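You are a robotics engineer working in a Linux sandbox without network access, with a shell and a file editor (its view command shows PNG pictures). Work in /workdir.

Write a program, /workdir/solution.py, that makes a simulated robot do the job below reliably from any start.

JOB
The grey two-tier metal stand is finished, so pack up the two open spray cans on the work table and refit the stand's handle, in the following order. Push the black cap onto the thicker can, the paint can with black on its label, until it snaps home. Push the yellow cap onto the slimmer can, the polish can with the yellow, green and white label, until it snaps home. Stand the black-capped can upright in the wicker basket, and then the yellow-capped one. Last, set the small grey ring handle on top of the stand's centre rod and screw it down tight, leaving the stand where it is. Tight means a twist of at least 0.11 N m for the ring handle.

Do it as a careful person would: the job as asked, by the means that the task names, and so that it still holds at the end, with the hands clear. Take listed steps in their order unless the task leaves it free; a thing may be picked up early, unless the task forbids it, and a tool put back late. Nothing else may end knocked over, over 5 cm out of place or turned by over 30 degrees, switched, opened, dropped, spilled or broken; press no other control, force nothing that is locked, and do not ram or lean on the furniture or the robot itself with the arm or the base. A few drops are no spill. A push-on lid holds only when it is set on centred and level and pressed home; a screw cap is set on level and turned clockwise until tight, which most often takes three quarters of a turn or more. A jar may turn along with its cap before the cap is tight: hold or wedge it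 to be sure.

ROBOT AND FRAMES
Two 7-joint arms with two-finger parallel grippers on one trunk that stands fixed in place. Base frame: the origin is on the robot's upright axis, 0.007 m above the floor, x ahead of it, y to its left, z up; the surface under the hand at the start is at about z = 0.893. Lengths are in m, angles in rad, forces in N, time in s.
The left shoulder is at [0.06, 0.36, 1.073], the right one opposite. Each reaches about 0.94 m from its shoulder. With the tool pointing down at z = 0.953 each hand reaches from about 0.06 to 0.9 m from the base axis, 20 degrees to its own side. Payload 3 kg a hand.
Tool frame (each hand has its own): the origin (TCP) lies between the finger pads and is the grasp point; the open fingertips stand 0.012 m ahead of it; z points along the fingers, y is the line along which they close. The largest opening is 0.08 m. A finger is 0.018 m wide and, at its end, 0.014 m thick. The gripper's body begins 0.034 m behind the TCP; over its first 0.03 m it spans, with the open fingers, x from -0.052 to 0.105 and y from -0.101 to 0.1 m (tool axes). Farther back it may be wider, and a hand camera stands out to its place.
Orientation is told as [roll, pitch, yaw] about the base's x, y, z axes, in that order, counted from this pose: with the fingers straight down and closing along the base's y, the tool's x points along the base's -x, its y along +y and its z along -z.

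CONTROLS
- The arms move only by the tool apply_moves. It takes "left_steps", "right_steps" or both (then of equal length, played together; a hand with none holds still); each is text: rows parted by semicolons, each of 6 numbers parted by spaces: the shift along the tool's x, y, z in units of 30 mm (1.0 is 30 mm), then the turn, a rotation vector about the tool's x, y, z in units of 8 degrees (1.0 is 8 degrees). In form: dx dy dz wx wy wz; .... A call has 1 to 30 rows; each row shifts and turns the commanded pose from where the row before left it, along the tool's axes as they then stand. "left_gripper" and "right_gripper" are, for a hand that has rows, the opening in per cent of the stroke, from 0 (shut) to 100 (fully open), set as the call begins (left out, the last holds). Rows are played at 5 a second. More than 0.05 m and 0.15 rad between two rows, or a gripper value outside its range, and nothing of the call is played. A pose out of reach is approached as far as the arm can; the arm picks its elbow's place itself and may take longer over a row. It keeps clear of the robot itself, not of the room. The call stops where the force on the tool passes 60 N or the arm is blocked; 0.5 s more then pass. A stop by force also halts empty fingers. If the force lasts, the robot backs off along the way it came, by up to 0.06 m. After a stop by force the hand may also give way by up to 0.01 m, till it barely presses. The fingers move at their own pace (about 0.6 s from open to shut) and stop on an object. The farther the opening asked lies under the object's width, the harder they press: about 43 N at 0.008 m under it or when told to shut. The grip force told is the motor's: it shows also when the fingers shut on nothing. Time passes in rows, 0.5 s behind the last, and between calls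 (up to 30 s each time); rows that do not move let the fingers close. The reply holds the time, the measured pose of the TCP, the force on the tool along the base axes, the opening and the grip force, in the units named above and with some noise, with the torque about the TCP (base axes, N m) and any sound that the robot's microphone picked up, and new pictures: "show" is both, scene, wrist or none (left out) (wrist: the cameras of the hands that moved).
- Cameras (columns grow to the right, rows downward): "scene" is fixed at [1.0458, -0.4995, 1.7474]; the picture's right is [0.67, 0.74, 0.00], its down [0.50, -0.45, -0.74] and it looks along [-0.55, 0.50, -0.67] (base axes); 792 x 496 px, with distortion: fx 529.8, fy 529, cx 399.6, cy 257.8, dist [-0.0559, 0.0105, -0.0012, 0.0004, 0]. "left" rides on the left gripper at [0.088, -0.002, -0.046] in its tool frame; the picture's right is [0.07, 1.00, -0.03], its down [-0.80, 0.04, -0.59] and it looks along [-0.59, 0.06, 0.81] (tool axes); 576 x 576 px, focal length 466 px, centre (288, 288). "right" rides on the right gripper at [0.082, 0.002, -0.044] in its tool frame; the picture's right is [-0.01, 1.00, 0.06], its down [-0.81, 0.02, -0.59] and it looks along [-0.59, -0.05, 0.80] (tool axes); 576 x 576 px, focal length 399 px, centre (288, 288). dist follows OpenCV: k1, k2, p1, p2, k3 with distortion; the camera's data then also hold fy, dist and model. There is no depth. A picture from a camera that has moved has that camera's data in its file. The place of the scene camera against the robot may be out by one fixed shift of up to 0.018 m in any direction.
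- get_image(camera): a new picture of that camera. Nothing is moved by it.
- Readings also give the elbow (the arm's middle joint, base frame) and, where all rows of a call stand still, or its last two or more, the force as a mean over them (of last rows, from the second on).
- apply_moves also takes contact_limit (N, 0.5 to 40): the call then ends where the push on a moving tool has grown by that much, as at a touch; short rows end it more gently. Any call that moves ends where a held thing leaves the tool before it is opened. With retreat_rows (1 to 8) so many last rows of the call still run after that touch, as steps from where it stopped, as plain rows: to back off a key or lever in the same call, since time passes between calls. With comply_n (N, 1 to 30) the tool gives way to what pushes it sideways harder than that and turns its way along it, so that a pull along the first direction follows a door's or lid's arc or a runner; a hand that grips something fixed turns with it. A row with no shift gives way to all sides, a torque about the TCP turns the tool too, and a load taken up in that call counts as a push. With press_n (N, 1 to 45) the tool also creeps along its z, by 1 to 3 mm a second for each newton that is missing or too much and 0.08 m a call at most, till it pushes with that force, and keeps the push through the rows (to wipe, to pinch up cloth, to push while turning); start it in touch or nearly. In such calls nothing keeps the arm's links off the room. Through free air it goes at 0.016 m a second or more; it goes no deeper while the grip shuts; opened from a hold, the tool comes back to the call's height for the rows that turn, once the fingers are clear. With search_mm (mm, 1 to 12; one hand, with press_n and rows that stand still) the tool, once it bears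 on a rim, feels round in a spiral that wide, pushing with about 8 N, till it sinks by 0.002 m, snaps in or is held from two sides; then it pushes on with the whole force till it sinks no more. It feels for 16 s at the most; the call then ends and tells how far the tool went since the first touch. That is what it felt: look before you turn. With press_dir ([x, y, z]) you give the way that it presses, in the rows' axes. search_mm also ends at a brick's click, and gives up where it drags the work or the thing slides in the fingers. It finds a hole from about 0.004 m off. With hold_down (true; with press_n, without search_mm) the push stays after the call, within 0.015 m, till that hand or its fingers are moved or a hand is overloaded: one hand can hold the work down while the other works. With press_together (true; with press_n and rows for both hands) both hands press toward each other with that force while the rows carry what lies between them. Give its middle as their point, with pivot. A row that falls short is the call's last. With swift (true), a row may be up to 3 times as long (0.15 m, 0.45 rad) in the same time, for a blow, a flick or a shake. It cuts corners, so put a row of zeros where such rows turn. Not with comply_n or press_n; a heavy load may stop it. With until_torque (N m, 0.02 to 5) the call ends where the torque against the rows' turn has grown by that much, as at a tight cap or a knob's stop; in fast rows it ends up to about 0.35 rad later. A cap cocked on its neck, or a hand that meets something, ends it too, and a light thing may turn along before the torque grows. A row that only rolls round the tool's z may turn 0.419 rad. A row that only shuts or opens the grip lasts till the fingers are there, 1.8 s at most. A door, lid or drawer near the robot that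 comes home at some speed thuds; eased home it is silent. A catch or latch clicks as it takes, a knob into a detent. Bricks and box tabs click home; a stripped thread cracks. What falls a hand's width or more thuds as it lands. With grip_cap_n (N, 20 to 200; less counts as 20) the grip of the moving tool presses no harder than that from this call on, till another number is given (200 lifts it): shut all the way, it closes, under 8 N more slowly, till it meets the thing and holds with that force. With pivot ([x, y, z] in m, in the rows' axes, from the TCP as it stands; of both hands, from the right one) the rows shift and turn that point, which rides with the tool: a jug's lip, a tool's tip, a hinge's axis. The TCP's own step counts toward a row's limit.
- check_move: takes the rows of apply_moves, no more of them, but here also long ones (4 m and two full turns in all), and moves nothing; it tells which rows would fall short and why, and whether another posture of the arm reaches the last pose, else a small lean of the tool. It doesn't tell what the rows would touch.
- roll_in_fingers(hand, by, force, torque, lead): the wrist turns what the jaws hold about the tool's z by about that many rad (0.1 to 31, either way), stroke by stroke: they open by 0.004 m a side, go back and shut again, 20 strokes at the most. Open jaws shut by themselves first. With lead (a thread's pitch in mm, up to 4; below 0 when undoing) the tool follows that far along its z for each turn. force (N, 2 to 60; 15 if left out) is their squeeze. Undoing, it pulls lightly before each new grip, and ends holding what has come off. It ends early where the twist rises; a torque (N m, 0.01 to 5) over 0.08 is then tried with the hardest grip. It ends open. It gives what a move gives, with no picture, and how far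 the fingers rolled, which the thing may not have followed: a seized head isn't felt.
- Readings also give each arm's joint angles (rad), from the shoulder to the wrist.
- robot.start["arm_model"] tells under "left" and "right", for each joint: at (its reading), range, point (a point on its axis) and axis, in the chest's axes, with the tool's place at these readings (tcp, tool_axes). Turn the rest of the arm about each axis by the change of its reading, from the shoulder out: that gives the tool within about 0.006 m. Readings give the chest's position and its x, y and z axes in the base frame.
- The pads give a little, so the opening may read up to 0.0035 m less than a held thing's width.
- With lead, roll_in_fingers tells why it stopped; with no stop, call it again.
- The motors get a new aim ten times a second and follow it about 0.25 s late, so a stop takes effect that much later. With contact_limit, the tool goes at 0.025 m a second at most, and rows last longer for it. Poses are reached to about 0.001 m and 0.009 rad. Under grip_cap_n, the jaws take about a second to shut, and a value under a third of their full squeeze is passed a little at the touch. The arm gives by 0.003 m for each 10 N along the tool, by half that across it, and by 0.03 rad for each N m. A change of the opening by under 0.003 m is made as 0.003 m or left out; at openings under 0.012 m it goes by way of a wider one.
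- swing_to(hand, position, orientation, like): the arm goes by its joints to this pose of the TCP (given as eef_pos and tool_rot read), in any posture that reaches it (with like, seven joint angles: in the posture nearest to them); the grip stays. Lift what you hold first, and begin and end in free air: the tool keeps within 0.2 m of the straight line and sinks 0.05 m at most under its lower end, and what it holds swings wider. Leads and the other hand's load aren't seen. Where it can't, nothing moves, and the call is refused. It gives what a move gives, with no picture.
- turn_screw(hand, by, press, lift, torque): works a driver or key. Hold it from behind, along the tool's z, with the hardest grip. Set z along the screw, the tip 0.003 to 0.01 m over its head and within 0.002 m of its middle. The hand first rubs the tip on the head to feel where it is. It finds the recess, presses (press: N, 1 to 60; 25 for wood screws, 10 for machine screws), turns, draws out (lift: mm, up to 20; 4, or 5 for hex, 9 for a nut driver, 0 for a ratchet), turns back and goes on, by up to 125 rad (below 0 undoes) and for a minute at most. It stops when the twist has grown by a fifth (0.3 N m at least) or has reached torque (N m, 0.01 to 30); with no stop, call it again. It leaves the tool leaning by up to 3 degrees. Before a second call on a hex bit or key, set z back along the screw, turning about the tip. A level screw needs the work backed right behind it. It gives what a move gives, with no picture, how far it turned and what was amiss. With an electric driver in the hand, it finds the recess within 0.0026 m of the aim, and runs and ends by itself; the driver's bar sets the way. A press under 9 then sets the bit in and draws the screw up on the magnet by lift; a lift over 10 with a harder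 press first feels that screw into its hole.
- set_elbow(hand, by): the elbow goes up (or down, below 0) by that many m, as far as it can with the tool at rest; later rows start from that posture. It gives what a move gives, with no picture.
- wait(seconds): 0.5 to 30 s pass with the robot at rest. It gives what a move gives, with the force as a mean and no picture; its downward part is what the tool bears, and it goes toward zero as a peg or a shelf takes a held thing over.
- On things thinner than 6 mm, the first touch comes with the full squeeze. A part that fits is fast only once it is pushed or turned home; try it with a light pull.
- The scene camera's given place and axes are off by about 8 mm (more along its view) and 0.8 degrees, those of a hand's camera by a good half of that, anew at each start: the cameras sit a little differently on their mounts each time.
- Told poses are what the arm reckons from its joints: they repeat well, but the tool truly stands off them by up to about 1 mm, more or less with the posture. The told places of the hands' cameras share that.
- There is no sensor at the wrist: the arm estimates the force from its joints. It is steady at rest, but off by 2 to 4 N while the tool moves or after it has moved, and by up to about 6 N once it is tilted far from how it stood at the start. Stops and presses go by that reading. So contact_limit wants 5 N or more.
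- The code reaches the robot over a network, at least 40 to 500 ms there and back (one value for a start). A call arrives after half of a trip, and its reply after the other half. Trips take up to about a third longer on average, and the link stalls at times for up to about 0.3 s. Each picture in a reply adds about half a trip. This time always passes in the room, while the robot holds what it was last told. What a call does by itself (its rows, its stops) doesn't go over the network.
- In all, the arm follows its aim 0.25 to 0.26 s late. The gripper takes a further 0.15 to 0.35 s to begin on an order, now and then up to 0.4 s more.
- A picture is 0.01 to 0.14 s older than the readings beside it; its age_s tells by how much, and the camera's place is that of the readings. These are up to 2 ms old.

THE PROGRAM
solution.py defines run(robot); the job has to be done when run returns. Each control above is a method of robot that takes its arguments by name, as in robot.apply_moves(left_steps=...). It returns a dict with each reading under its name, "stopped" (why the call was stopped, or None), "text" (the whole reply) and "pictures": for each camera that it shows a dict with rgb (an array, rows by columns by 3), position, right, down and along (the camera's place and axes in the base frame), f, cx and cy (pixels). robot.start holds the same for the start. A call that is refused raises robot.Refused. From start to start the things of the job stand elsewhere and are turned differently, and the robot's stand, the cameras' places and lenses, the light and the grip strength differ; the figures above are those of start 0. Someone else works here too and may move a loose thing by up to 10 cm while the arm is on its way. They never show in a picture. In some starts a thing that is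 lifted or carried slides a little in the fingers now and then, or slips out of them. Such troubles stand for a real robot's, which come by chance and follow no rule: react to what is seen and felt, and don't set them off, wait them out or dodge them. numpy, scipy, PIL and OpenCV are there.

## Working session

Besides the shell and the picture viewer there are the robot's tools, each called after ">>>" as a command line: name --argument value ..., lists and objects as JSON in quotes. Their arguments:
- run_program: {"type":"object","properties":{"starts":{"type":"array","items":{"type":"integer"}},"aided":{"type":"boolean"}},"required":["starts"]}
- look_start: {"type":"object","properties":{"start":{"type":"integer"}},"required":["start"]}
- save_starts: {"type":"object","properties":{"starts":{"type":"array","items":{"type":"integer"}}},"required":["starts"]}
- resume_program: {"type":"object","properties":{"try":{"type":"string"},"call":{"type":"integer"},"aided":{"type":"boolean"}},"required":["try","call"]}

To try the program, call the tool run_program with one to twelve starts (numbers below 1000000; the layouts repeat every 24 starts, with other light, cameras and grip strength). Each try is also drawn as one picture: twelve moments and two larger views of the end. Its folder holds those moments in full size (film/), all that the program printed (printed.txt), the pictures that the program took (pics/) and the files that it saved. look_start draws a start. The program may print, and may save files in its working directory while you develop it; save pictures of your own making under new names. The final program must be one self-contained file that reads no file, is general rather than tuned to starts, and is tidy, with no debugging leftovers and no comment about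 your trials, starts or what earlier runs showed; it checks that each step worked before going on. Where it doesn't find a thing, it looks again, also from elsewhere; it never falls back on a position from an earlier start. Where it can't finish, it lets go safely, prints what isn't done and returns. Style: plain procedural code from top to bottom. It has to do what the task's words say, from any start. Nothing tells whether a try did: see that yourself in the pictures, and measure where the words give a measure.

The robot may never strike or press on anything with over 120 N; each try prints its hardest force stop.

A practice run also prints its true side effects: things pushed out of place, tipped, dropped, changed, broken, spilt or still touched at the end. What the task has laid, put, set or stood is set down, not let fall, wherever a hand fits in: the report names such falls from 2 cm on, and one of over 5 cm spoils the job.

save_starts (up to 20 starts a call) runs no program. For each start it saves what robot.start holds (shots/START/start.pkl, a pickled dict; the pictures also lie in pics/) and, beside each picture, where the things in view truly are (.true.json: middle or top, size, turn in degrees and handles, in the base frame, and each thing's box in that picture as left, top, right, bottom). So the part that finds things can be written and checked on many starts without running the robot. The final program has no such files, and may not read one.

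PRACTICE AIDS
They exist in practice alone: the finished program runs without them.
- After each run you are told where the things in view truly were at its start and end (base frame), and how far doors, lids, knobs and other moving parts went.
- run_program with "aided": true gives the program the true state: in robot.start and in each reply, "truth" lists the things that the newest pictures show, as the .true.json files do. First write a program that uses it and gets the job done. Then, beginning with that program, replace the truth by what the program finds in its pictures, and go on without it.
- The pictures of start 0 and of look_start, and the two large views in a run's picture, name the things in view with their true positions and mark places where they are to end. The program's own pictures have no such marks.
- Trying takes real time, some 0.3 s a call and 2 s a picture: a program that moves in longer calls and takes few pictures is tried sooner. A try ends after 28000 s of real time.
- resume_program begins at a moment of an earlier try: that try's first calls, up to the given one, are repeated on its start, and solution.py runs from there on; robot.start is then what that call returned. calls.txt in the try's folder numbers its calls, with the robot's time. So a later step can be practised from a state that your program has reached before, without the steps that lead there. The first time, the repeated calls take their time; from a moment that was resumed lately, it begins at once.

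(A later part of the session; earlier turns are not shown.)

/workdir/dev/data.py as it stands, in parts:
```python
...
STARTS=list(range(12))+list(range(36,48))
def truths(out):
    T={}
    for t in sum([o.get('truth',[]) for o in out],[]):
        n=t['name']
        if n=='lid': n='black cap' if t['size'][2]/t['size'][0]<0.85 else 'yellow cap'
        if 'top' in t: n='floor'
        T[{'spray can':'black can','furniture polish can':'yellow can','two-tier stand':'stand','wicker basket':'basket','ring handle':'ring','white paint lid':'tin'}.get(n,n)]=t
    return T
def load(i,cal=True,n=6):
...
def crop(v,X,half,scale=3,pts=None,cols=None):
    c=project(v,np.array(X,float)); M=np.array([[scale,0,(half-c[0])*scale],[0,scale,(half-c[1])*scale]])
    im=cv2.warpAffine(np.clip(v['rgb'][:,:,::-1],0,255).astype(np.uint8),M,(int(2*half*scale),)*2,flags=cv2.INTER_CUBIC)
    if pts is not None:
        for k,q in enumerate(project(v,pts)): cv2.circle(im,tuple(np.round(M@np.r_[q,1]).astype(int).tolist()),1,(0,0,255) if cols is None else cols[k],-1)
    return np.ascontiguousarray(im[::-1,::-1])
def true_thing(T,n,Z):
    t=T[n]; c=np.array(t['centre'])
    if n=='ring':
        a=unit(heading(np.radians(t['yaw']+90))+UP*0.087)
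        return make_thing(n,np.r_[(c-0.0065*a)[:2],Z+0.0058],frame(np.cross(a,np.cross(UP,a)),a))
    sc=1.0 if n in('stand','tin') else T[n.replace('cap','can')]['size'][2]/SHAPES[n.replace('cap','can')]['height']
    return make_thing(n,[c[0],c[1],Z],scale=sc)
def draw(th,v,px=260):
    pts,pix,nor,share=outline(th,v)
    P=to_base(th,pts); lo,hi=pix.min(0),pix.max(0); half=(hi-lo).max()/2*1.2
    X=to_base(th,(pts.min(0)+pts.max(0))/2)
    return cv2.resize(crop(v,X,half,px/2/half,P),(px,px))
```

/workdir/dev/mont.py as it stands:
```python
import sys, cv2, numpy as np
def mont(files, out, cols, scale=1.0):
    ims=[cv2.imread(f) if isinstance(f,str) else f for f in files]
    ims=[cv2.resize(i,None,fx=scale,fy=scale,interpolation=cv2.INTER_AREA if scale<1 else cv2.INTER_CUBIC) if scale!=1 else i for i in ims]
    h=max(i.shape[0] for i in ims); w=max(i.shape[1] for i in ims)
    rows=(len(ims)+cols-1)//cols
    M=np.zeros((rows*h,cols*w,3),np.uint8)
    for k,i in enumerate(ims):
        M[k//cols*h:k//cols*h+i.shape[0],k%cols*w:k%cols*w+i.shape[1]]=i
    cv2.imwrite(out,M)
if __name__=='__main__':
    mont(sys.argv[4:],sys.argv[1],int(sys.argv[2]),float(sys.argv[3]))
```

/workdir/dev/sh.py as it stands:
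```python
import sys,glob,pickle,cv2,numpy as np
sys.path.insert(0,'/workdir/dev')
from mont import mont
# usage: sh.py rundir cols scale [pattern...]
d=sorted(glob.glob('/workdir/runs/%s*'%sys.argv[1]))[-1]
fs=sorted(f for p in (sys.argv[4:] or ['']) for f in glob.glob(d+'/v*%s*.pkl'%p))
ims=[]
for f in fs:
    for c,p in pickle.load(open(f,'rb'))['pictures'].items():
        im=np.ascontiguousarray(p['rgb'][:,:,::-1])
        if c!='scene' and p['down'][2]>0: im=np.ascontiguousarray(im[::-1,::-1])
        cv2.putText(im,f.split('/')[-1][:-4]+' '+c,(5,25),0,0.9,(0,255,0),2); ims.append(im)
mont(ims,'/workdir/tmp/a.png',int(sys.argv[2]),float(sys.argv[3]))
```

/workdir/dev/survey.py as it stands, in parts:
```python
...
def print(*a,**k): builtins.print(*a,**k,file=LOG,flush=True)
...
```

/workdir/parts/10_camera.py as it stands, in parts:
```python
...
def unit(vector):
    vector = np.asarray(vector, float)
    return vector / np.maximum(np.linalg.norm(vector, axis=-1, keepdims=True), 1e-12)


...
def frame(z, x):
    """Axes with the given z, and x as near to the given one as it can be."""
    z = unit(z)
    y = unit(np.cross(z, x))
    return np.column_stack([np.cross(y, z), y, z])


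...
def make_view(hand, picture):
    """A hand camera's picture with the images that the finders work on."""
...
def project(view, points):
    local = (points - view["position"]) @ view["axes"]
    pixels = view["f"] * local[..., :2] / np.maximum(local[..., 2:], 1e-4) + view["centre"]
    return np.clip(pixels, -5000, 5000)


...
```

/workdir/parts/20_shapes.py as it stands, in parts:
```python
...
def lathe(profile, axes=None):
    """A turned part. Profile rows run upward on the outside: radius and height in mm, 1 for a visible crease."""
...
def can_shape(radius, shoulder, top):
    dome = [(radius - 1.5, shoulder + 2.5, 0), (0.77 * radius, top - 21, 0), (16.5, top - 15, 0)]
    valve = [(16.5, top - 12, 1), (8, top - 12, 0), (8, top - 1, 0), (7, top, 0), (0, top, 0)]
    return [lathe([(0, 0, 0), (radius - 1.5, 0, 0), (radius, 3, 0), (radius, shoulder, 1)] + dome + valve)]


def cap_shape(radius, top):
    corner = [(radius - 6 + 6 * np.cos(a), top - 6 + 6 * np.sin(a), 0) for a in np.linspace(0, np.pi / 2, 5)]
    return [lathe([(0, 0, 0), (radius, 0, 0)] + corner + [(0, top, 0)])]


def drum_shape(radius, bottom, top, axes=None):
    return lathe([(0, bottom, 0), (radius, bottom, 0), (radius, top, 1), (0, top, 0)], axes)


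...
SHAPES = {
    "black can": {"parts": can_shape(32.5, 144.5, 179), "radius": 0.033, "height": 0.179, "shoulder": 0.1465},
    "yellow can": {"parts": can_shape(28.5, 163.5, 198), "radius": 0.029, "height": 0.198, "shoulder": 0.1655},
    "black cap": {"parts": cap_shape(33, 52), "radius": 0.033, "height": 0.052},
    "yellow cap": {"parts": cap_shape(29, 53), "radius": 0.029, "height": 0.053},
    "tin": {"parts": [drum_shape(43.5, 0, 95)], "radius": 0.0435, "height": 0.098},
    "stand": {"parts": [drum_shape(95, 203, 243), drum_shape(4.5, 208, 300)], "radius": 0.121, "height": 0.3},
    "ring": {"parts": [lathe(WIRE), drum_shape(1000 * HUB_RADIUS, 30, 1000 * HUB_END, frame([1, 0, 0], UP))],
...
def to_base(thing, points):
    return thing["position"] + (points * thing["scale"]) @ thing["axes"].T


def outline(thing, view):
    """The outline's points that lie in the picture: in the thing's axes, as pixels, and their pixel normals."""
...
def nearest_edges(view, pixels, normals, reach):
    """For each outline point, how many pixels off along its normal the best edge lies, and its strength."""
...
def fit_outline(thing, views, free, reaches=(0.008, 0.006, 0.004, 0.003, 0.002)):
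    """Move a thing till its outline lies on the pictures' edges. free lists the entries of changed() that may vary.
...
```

View /workdir/tmp/a.png

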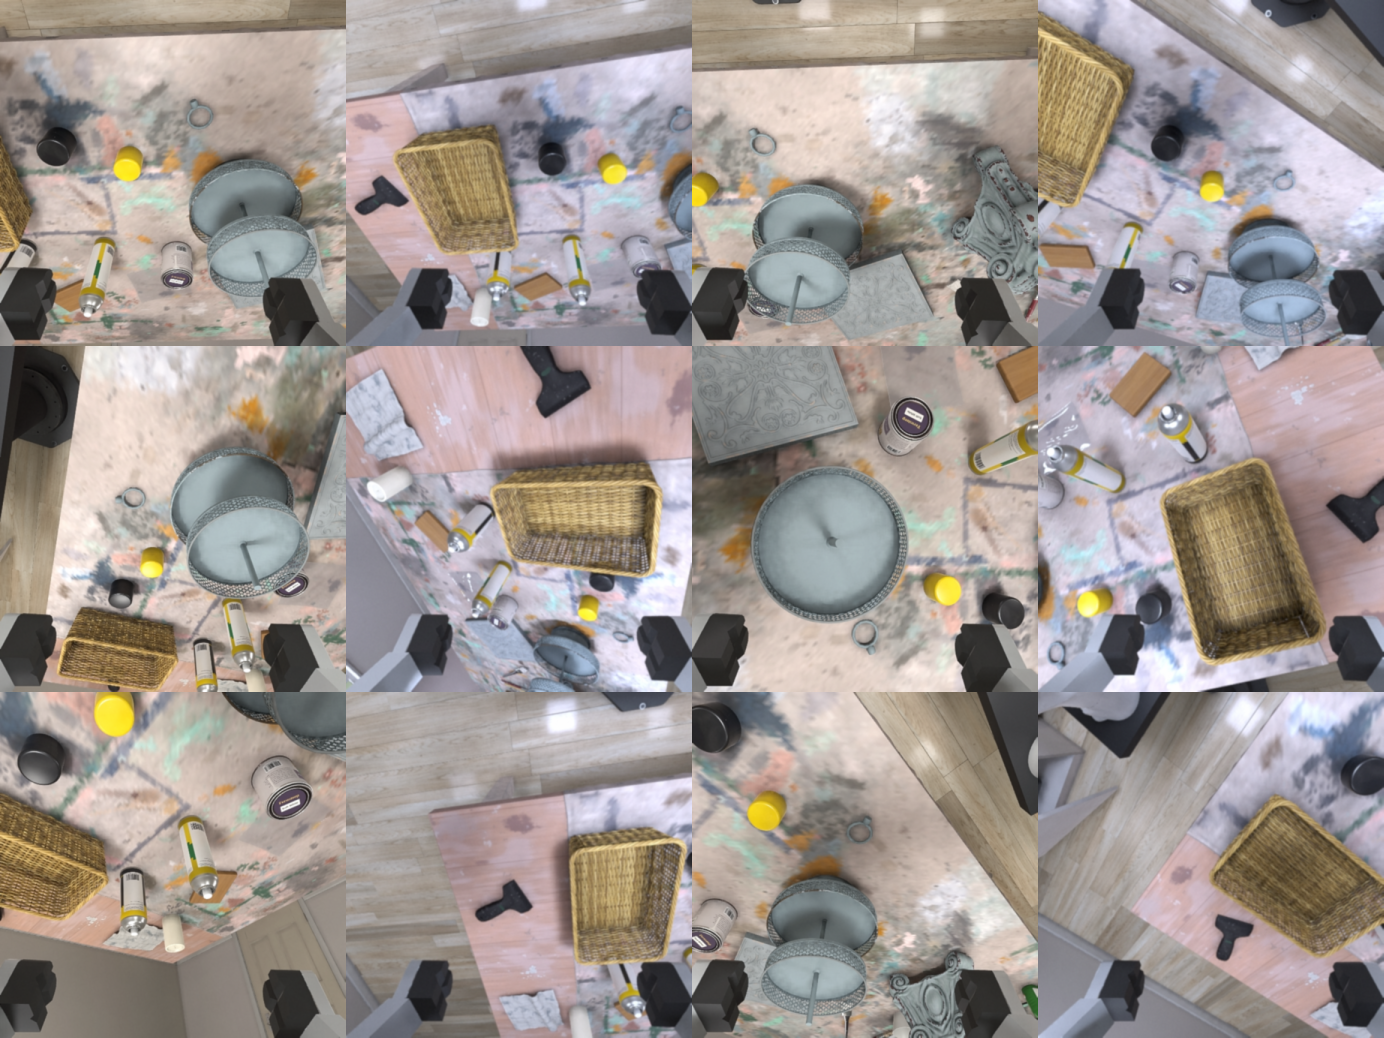

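```bash
cd /workdir/dev && cat > t_gap.py <<'E'
from data import *
import collections
names=sys.argv[1:] or ['black can','yellow can','black cap','yellow cap','stand']
G={n:collections.defaultdict(list) for n in names}
B=[]
for i in STARTS:
    V,T,out=load(i,n=7)
    b=T['basket']; B.append(b['size']+T['floor']['size']+[b['tilt'],T['floor']['top'][2]-WORLD['table'],b['centre'][2]-WORLD['table']])
    if i%2: continue
    for n in names:
        th=fit_outline(true_thing(T,n,WORLD['table']),V,(0,1),(0.004,0.003))
        for v in V:
            pts,pix,nor,share=outline(th,v)
            if share<0.9: continue
            fine=v['f']/np.linalg.norm(to_base(th,pts)-v['position'],axis=1)
            gap,s=nearest_edges(v,pix,nor,0.004*fine.mean())
            r=np.hypot(pts[:,0],pts[:,1]); rad=unit(pts*[1,1,0])
            dr=np.sum((project(v,to_base(th,pts+0.001*rad))-pix)*nor,1); dz=np.sum((project(v,to_base(th,pts+0.001*UP))-pix)*nor,1)
            for k in range(len(pts)):
                side=abs(dz[k])<0.01
                if s[k]>0.7: G[n][(round(pts[k,2]*1000/(20 if side else 0.1))*(20 if side else 0.1),round(r[k]*1000,1),side)].append((dr[k],dz[k],gap[k]))
for n in names:
    print(n)
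    for key in sorted(G[n]):
        a=np.array(G[n][key])
        if len(a)<60: continue
        x=least_squares(lambda x:np.r_[a[:,:2]@x-a[:,2],0.5*x],[0,0],loss='cauchy',f_scale=0.5).x
        print('   z %.1f r %.1f side %d'%key,len(a),x.round(1))
B=np.array(B); print(np.c_[B[:,:1],B[:,1:5]/B[:,:1]*0.36,B[:,5:]].round(3))
E
python3 t_gap.py
```

```text
Traceback (most recent call last):
  File "/workdir/dev/t_gap.py", line 8, in <module>
    b=T['basket']; B.append(b['size']+T['floor']['size']+[b['tilt'],T['floor']['top'][2]-WORLD['table'],b['centre'][2]-WORLD['table']])
      ~^^^^^^^^^^
KeyError: 'basket'
```

```bash
cd /workdir && ls runs/003*/ runs/004*/ runs/005*/ runs/006*/ | tr '\n' ' '; python3 dev/sh.py 003 4 0.6
```

```text
runs/003_start0/: calls.txt film film.png pics printed.txt solution.py v01_rod.pkl v02_rod.pkl v03_ring.pkl v04_ring.pkl v05_caps.pkl v06_can.pkl v07_can.pkl v08_scene.pkl  runs/004_start0/: calls.txt film film.png pics printed.txt solution.py v01_held.pkl v02_over.pkl v03_over.pkl v04_touch.pkl v05_pressed.pkl v06_lifted.pkl v07_done.pkl  runs/005_start0/: calls.txt film film.png pics printed.txt solution.py v01_ring.pkl v02_pre.pkl v03_held.pkl v04_ring.pkl v05_held.pkl v06_held.pkl v07_near.pkl v08_at.pkl v09_at.pkl v10_given.pkl v11_given.pkl  runs/006_start0/: calls.txt film film.png pics printed.txt solution.py v01_over.pkl v02_touch.pkl v03_touch.pkl v04_turn.pkl v05_turn.pkl v06_turn.pkl v07_turn.pkl 
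```

View /workdir/tmp/a.png

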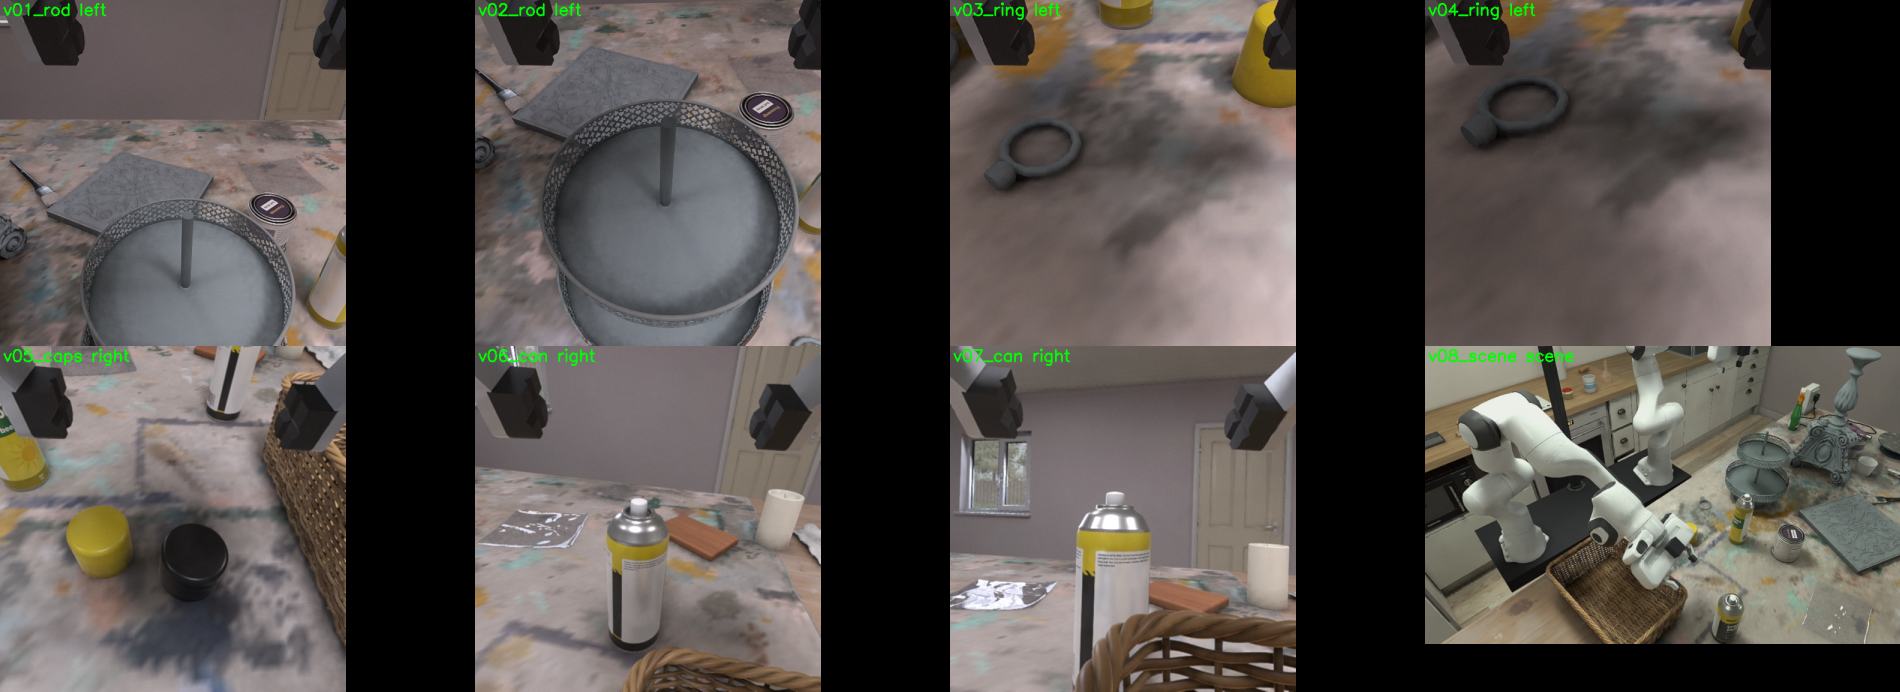

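```bash
cd /workdir/dev && python3 - <<'E'
from data import *
for i in STARTS:
    out=pickle.load(open(glob.glob('/workdir/runs/01[34]_start%d/survey.pkl'%i)[0],'rb'))
    T=truths(out)
    miss=[n for n in ('basket','black can','yellow can','black cap','yellow cap','ring','stand','floor') if n not in T]
    if miss: print(i,miss,list(T))
E
sed -i "s/    b=T\['basket'\]; B.append/    b=T.get('basket')\n    if b: B.append/" t_gap.py; python3 t_gap.py
```

```text
1 ['basket'] ['black can', 'yellow can', 'floor', 'stand', 'black cap', 'yellow cap', 'ring']
5 ['basket'] ['black can', 'yellow can', 'floor', 'stand', 'yellow cap', 'black cap', 'ring']
black can
   z 0.0 r 31.0 side 0 617 [1.  3.7]
   z 0.0 r 32.5 side 1 176 [-1.1  0. ]
   z 3.0 r 32.5 side 0 580 [0.4 1.9]
   z 20.0 r 32.5 side 1 452 [-1.1  0. ]
   z 40.0 r 32.5 side 1 462 [-0.8  0. ]
   z 60.0 r 32.5 side 1 438 [-0.5  0. ]
   z 80.0 r 32.5 side 1 439 [-0.4  0. ]
   z 100.0 r 32.5 side 1 342 [-0.3  0. ]
   z 120.0 r 32.5 side 1 453 [-0.8  0. ]
   z 140.0 r 32.5 side 1 388 [-0.8  0. ]
   z 144.5 r 32.5 side 0 1697 [-1.2  0.4]
   z 148.8 r 30.0 side 0 93 [-0.3 -0.1]
   z 152.5 r 28.0 side 0 91 [-0.2 -0.1]
   z 156.2 r 26.0 side 0 91 [-0.2 -0.1]
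   z 158.0 r 25.0 side 0 449 [-0.6  0.4]
   z 160.0 r 8.0 side 1 94 [0.1 0. ]
   z 164.0 r 16.5 side 0 416 [-0.8  2.5]
   z 167.0 r 8.0 side 0 179 [ 1.2 -1.1]
   z 167.0 r 16.5 side 0 1105 [-1.1  0.3]
   z 178.0 r 8.0 side 0 219 [-0.7 -0.9]
   z 179.0 r 7.0 side 0 142 [ 0.2 -1.6]
   z 180.0 r 8.0 side 1 96 [-0.3  0. ]
yellow can
   z 0.0 r 27.0 side 0 457 [ 0.5 -0.5]
   z 0.0 r 28.5 side 1 159 [-0.1  0. ]
   z 3.0 r 28.5 side 0 506 [-0.1 -0.6]
   z 20.0 r 28.5 side 1 445 [-0.3  0. ]
   z 40.0 r 28.5 side 1 438 [-0.4  0. ]
   z 60.0 r 28.5 side 1 430 [-0.4  0. ]
   z 80.0 r 28.5 side 1 443 [-0.5  0. ]
   z 100.0 r 28.5 side 1 406 [-0.6  0. ]
   z 120.0 r 28.5 side 1 415 [-0.7  0. ]
   z 140.0 r 28.5 side 1 468 [-1.  0.]
   z 160.0 r 28.5 side 1 270 [-0.7  0. ]
   z 163.5 r 28.5 side 0 1381 [-1.  -0.7]
   z 166.0 r 27.0 side 0 84 [-0.5  0.6]
   z 167.8 r 26.2 side 0 85 [-0.4 -0.2]
   z 171.5 r 24.5 side 0 87 [-0.3 -0.1]
   z 175.2 r 22.8 side 0 89 [-0.3 -0.1]
   z 177.0 r 21.9 side 0 228 [-2.5  3.6]
   z 178.5 r 20.6 side 0 74 [0.6 0.5]
   z 180.0 r 8.0 side 1 90 [0.2 0. ]
   z 181.5 r 17.9 side 0 65 [0.8 0.6]
   z 183.0 r 16.5 side 0 316 [-0.   2.1]
   z 186.0 r 8.0 side 0 182 [ 1.7 -2. ]
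   z 186.0 r 16.5 side 0 1038 [-0.3  0. ]
   z 197.0 r 8.0 side 0 195 [-0.6 -0.4]
   z 198.0 r 7.0 side 0 142 [ 0.2 -1.1]
   z 200.0 r 8.0 side 1 93 [-0.2  0. ]
black cap
   z 0.0 r 33.0 side 0 1705 [-0.4  0.3]
   z 0.0 r 33.0 side 1 318 [-1.6 -0. ]
   z 20.0 r 33.0 side 1 751 [-1.6  0. ]
   z 40.0 r 33.0 side 1 646 [-1.5  0. ]
   z 46.0 r 33.0 side 0 481 [-1.2  0.4]
   z 48.3 r 32.5 side 0 1252 [-1.1 -0.4]
   z 50.2 r 31.2 side 0 391 [-0.6 -0.6]
yellow cap
   z 0.0 r 29.0 side 0 1569 [-0.6  0.4]
   z 0.0 r 29.0 side 1 343 [-0.7  0. ]
   z 20.0 r 29.0 side 1 762 [-0.9  0. ]
   z 40.0 r 29.0 side 1 642 [-1.3 -0.1]
   z 47.0 r 29.0 side 0 392 [-1.4  0.2]
   z 49.3 r 28.5 side 0 1057 [-1.5  0.5]
   z 51.2 r 27.2 side 0 378 [-1.3  0.3]
stand
   z 200.0 r 95.0 side 1 89 [-0.2 -0. ]
   z 203.0 r 95.0 side 0 459 [-0.6  0.5]
   z 208.0 r 4.5 side 0 159 [-0.1  0. ]
   z 220.0 r 4.5 side 1 229 [0.1 0. ]
   z 220.0 r 95.0 side 1 161 [-0.4  0. ]
   z 240.0 r 4.5 side 1 228 [0.1 0. ]
   z 240.0 r 95.0 side 1 135 [ 0.1 -0. ]
   z 243.0 r 95.0 side 0 1346 [-0.1 -3.3]
   z 260.0 r 4.5 side 1 181 [0.1 0. ]
   z 280.0 r 4.5 side 1 253 [0.1 0. ]
   z 300.0 r 4.5 side 0 248 [ 0.1 -0.2]
[[0.36  0.244 0.121 0.302 0.187 0.    0.006 0.059]
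 [0.377 0.256 0.135 0.302 0.197 6.    0.028 0.089]
 [0.368 0.229 0.123 0.302 0.176 0.    0.008 0.063]
 [0.369 0.239 0.13  0.301 0.184 0.    0.008 0.066]
 [0.343 0.242 0.14  0.301 0.187 0.    0.008 0.066]
 [0.361 0.232 0.129 0.302 0.179 0.    0.008 0.065]
 [0.388 0.247 0.122 0.302 0.189 6.    0.029 0.086]
 [0.369 0.258 0.129 0.301 0.198 6.    0.027 0.085]
 [0.345 0.242 0.126 0.303 0.187 0.    0.008 0.061]
 [0.369 0.257 0.119 0.302 0.197 6.    0.029 0.083]
 [0.342 0.265 0.134 0.302 0.204 6.    0.026 0.082]
 [0.344 0.27  0.134 0.302 0.207 6.    0.026 0.082]
 [0.342 0.274 0.137 0.302 0.211 6.    0.026 0.083]
 [0.356 0.24  0.142 0.301 0.184 0.    0.009 0.07 ]
 [0.34  0.256 0.148 0.302 0.197 0.    0.008 0.07 ]
 [0.369 0.228 0.128 0.301 0.176 0.    0.008 0.066]
 [0.379 0.243 0.116 0.302 0.187 5.    0.026 0.079]
 [0.359 0.249 0.13  0.302 0.192 0.    0.008 0.065]
 [0.384 0.233 0.115 0.302 0.179 0.    0.007 0.061]
 [0.356 0.249 0.13  0.301 0.191 0.    0.007 0.064]
 [0.361 0.242 0.13  0.302 0.186 0.    0.009 0.066]
 [0.336 0.271 0.13  0.302 0.208 6.    0.026 0.079]]
```

```bash
cd /workdir && python3 - <<'E'
import re
s=open('parts/20_shapes.py').read()
s=s.replace('can_shape(32.5, 144.5, 179)','can_shape(31.8, 144.5, 179)').replace('can_shape(28.5, 163.5, 198)','can_shape(27.8, 163.3, 198)')
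s=s.replace('valve = [(16.5, top - 12, 1), (8, top - 12, 0), (8, top - 1, 0), (7, top, 0), (0, top, 0)]','valve = [(16, top - 12, 1), (7.8, top - 12, 0), (7.8, top - 2, 0), (7, top - 1, 0), (0, top - 1, 0)]')
s=s.replace('return [lathe([(0, 0, 0), (radius, 0, 0)] + corner','return [lathe([(0, 0, 0), (radius + 0.7, 0, 0)] + corner')
s=s.replace('cap_shape(33, 52)','cap_shape(31.6, 52)').replace('cap_shape(29, 53)','cap_shape(27.7, 53)').replace('drum_shape(95, 203, 243)','drum_shape(94.8, 203, 240)')
open('parts/20_shapes.py','w').write(s)
E
cat >> dev/data.py <<'E'
def old_view(run,pat):
    f=glob.glob('/workdir/runs/%s*/v*%s*.pkl'%(run,pat))[0]
    (h,p),=pickle.load(open(f,'rb'))['pictures'].items()
    return make_view(h,p)
E
cd dev && cat > t_ring.py <<'E'
from data import *
V,T,out=load(0)
for h in HANDS: WORLD['errors'][h][6:]=0
ims=[]
for run,pat in(('003','03_'),('003','04_'),('005','01_'),('005','02_')):
    v=old_view(run,pat)
    th=fit_outline(true_thing(T,'ring',WORLD['table']),[v],(0,1,5))
    print(th['support'],th['position'])
    ims.append(draw(th,v,400))
mont(ims,'../tmp/a.png',4)
E
python3 t_ring.py
```

```text
[0.4348] [0.4691 0.2395 0.8996]
[0.4801] [0.4686 0.2379 0.8996]
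[0.353] [0.4695 0.2399 0.8996]
[] [0.4676 0.2387 0.8996]
```

View /workdir/tmp/a.png

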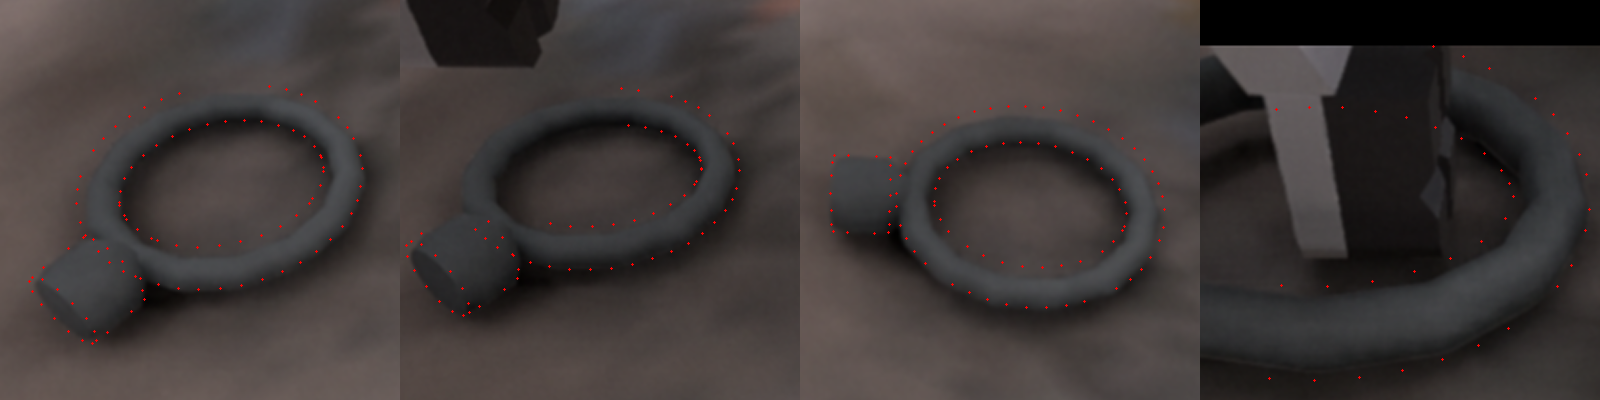

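```bash
cd /workdir/dev && cat > t_ring.py <<'E'
from data import *
import data
V,T,out=load(0)
for h in HANDS: WORLD['errors'][h][6:]=0
views=[old_view(run,pat) for run,pat in(('003','03_'),('003','04_'),('005','01_'))]
t0=true_thing(T,'ring',WORLD['table'])
sets=[(t0,[v]) for v in views]
for i in (2,5,38,41,44):
    V,T,out=load(i,n=7); sets.append((true_thing(T,'ring',WORLD['table']),V))
def shape(R,w,h0,h1,h2,r0,r1,r2):
    wire=[(R+w*np.sin(a),-w*np.cos(a),0) for a in np.linspace(0,2*np.pi*17/16,18)]
    SHAPES['ring']['parts']=[lathe(wire),lathe([(0,h0,0),(r0,h0,0),(r1,h1,0),(r2,h2,0),(0,h2,0)],frame([1,0,0],UP))]
def score(p):
    shape(*p); s=[]
    for k,(t,vs) in enumerate(sets):
        th=fit_outline(t,vs,(0,1,5),(0.002,0.0015,0.001)); e=[]
        for v in vs:
            pts,pix,nor,share=outline(th,v)
            if share>0.5:
                g,st=nearest_edges(v,pix,nor,3); e.append(np.mean(st*np.exp(-(g/1.0)**2)))
        s.append(np.mean(e))
    return np.mean(s)
p=np.array([24,3,28,31,42,6.5,8,6.5]); shape(*p)
sets=[(fit_outline(t,vs,(0,1,5),(0.004,0.003,0.002,0.002)),[v for v in vs if outline(t,v)[3]>0.5][-4:]) for t,vs in sets]
best=score(p); print(best)
for step in (0.6,0.3,0.3):
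    for k in range(8):
        for sg in (1,-1):
            q=p.copy(); q[k]+=sg*step*(2 if k==3 else 0.5 if k<2 else 1); s=score(q)
            if s>best: best,p=s,q; break
    print(best,p)
shape(*p)
mont([draw(fit_outline(t,vs,(0,1,5),(0.002,0.002)),vs[-1],400) for t,vs in sets[:4]],'../tmp/a.png',4)
E
time python3 t_ring.py
```

```text
0.3685928119282851
0.44634596927232006 [24.3  2.7 28.6 31.  41.4  7.1  8.6  7.1]
0.4817762308207395 [24.45  2.55 28.9  31.6  41.1   7.4   8.6   7.1 ]
0.4928024461542818 [24.45  2.4  29.2  32.2  41.1   7.4   8.3   7.1 ]
real	0m8.210s
user	0m7.905s
sys	0m0.392s
```

View /workdir/tmp/a.png

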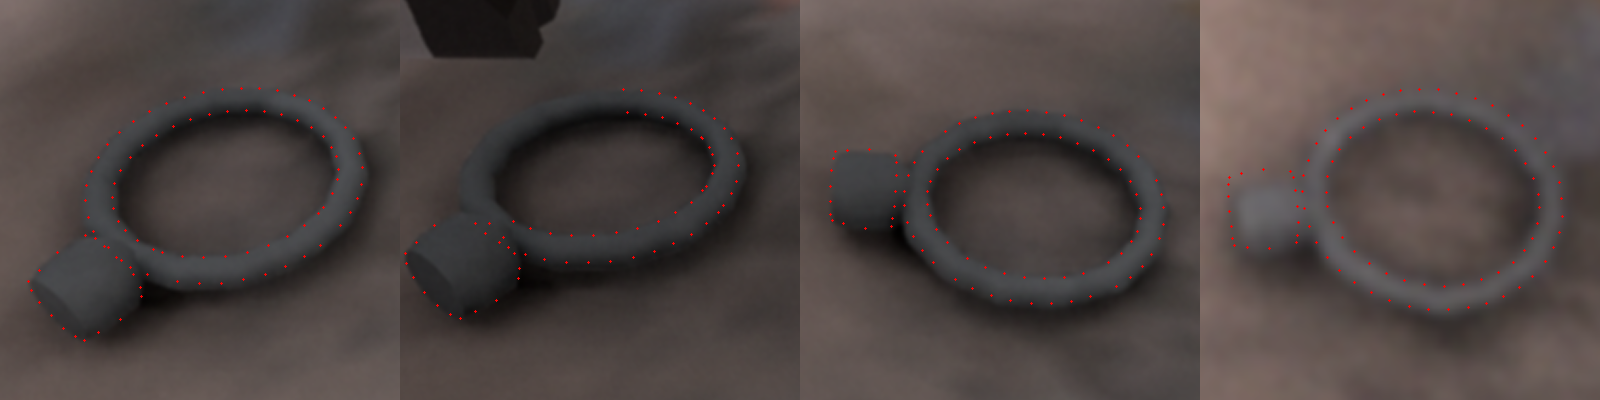

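```bash
cd /workdir/dev && cat > t_ring2.py <<'E'
from data import *
ims=[]
for i in STARTS:
    V,T,out=load(i,n=7); t=true_thing(T,'ring',WORLD['table'])
    v=min([v for v in V if outline(t,v)[3]>0.95],key=lambda v:np.linalg.norm(v['position']-t['position']))
    half=0.05*v['f']/np.linalg.norm(v['position']-t['position'])
    im=cv2.resize(crop(v,t['position'],half,55/half),(110,110))
    L=np.log(im.astype(float)+15); c=L[...,2]-L[...,0]; c=np.clip((c-np.median(c))*500+128,0,255).astype(np.uint8)
    ims.append(np.vstack([im,np.dstack([c]*3)]))
mont(ims,'../tmp/a.png',12)
E
python3 t_ring2.py
```

```text
(no output)
```

View /workdir/tmp/a.png

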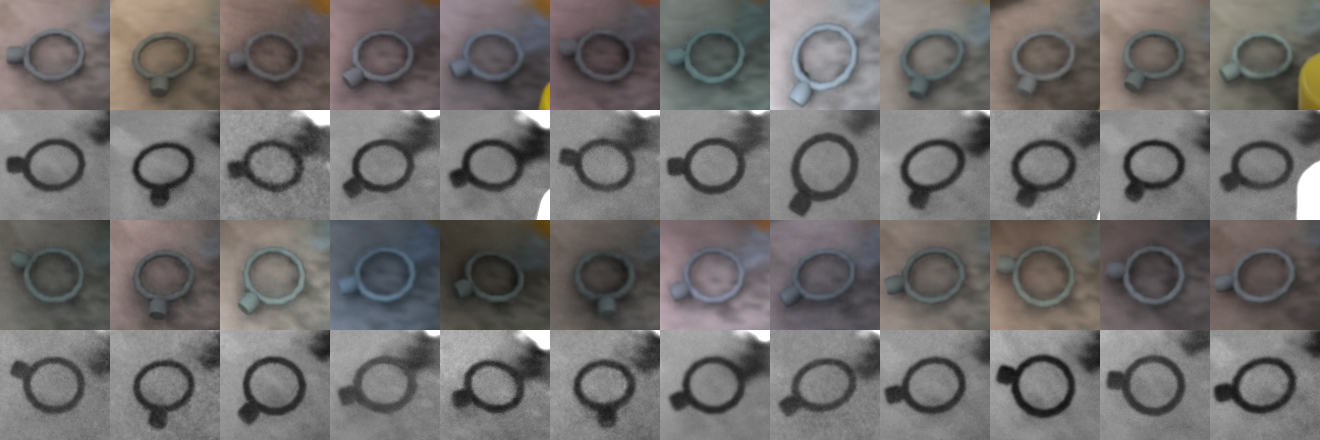

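```bash
cd /workdir/dev && cat > t_bas.py <<'E'
from data import *
ims=[]
for i in (1,2,6,39,40,45):
    V,T,out=load(i)
    R=[v for v in V if v['hand']=='right']
    def tones(v):
        L=np.log(v['rgb']+15); return np.dstack([L.mean(2),L[...,0]-L[...,2],L[...,1]-(L[...,0]+L[...,2])/2])
    ref=np.median([tones(v)[::8,::8] for v in R[:2]],axis=(0,1,2))
    v=R[3]; t=(tones(v)-ref).astype(np.float32)
    rough=cv2.GaussianBlur(np.abs(t[...,0]-cv2.GaussianBlur(t[...,0],(0,0),2)),(0,0),3)
    g=lambda a:np.dstack([np.clip(a,0,255).astype(np.uint8)]*3)
    ims.append(np.vstack([np.clip(v['rgb'][...,::-1],0,255).astype(np.uint8),g(t[...,1]*200+50),g(rough*4000)]))
    print(ref)
mont(ims,'../tmp/a.png',6,0.42)
E
python3 t_bas.py
```

```text
[5.1574 0.3099 0.0297]
[ 4.9706  0.1185 -0.0257]
[ 4.9002  0.0891 -0.0342]
[4.5424 0.0253 0.0057]
[ 4.7689  0.0873 -0.0095]
[4.778  0.2062 0.0211]
```

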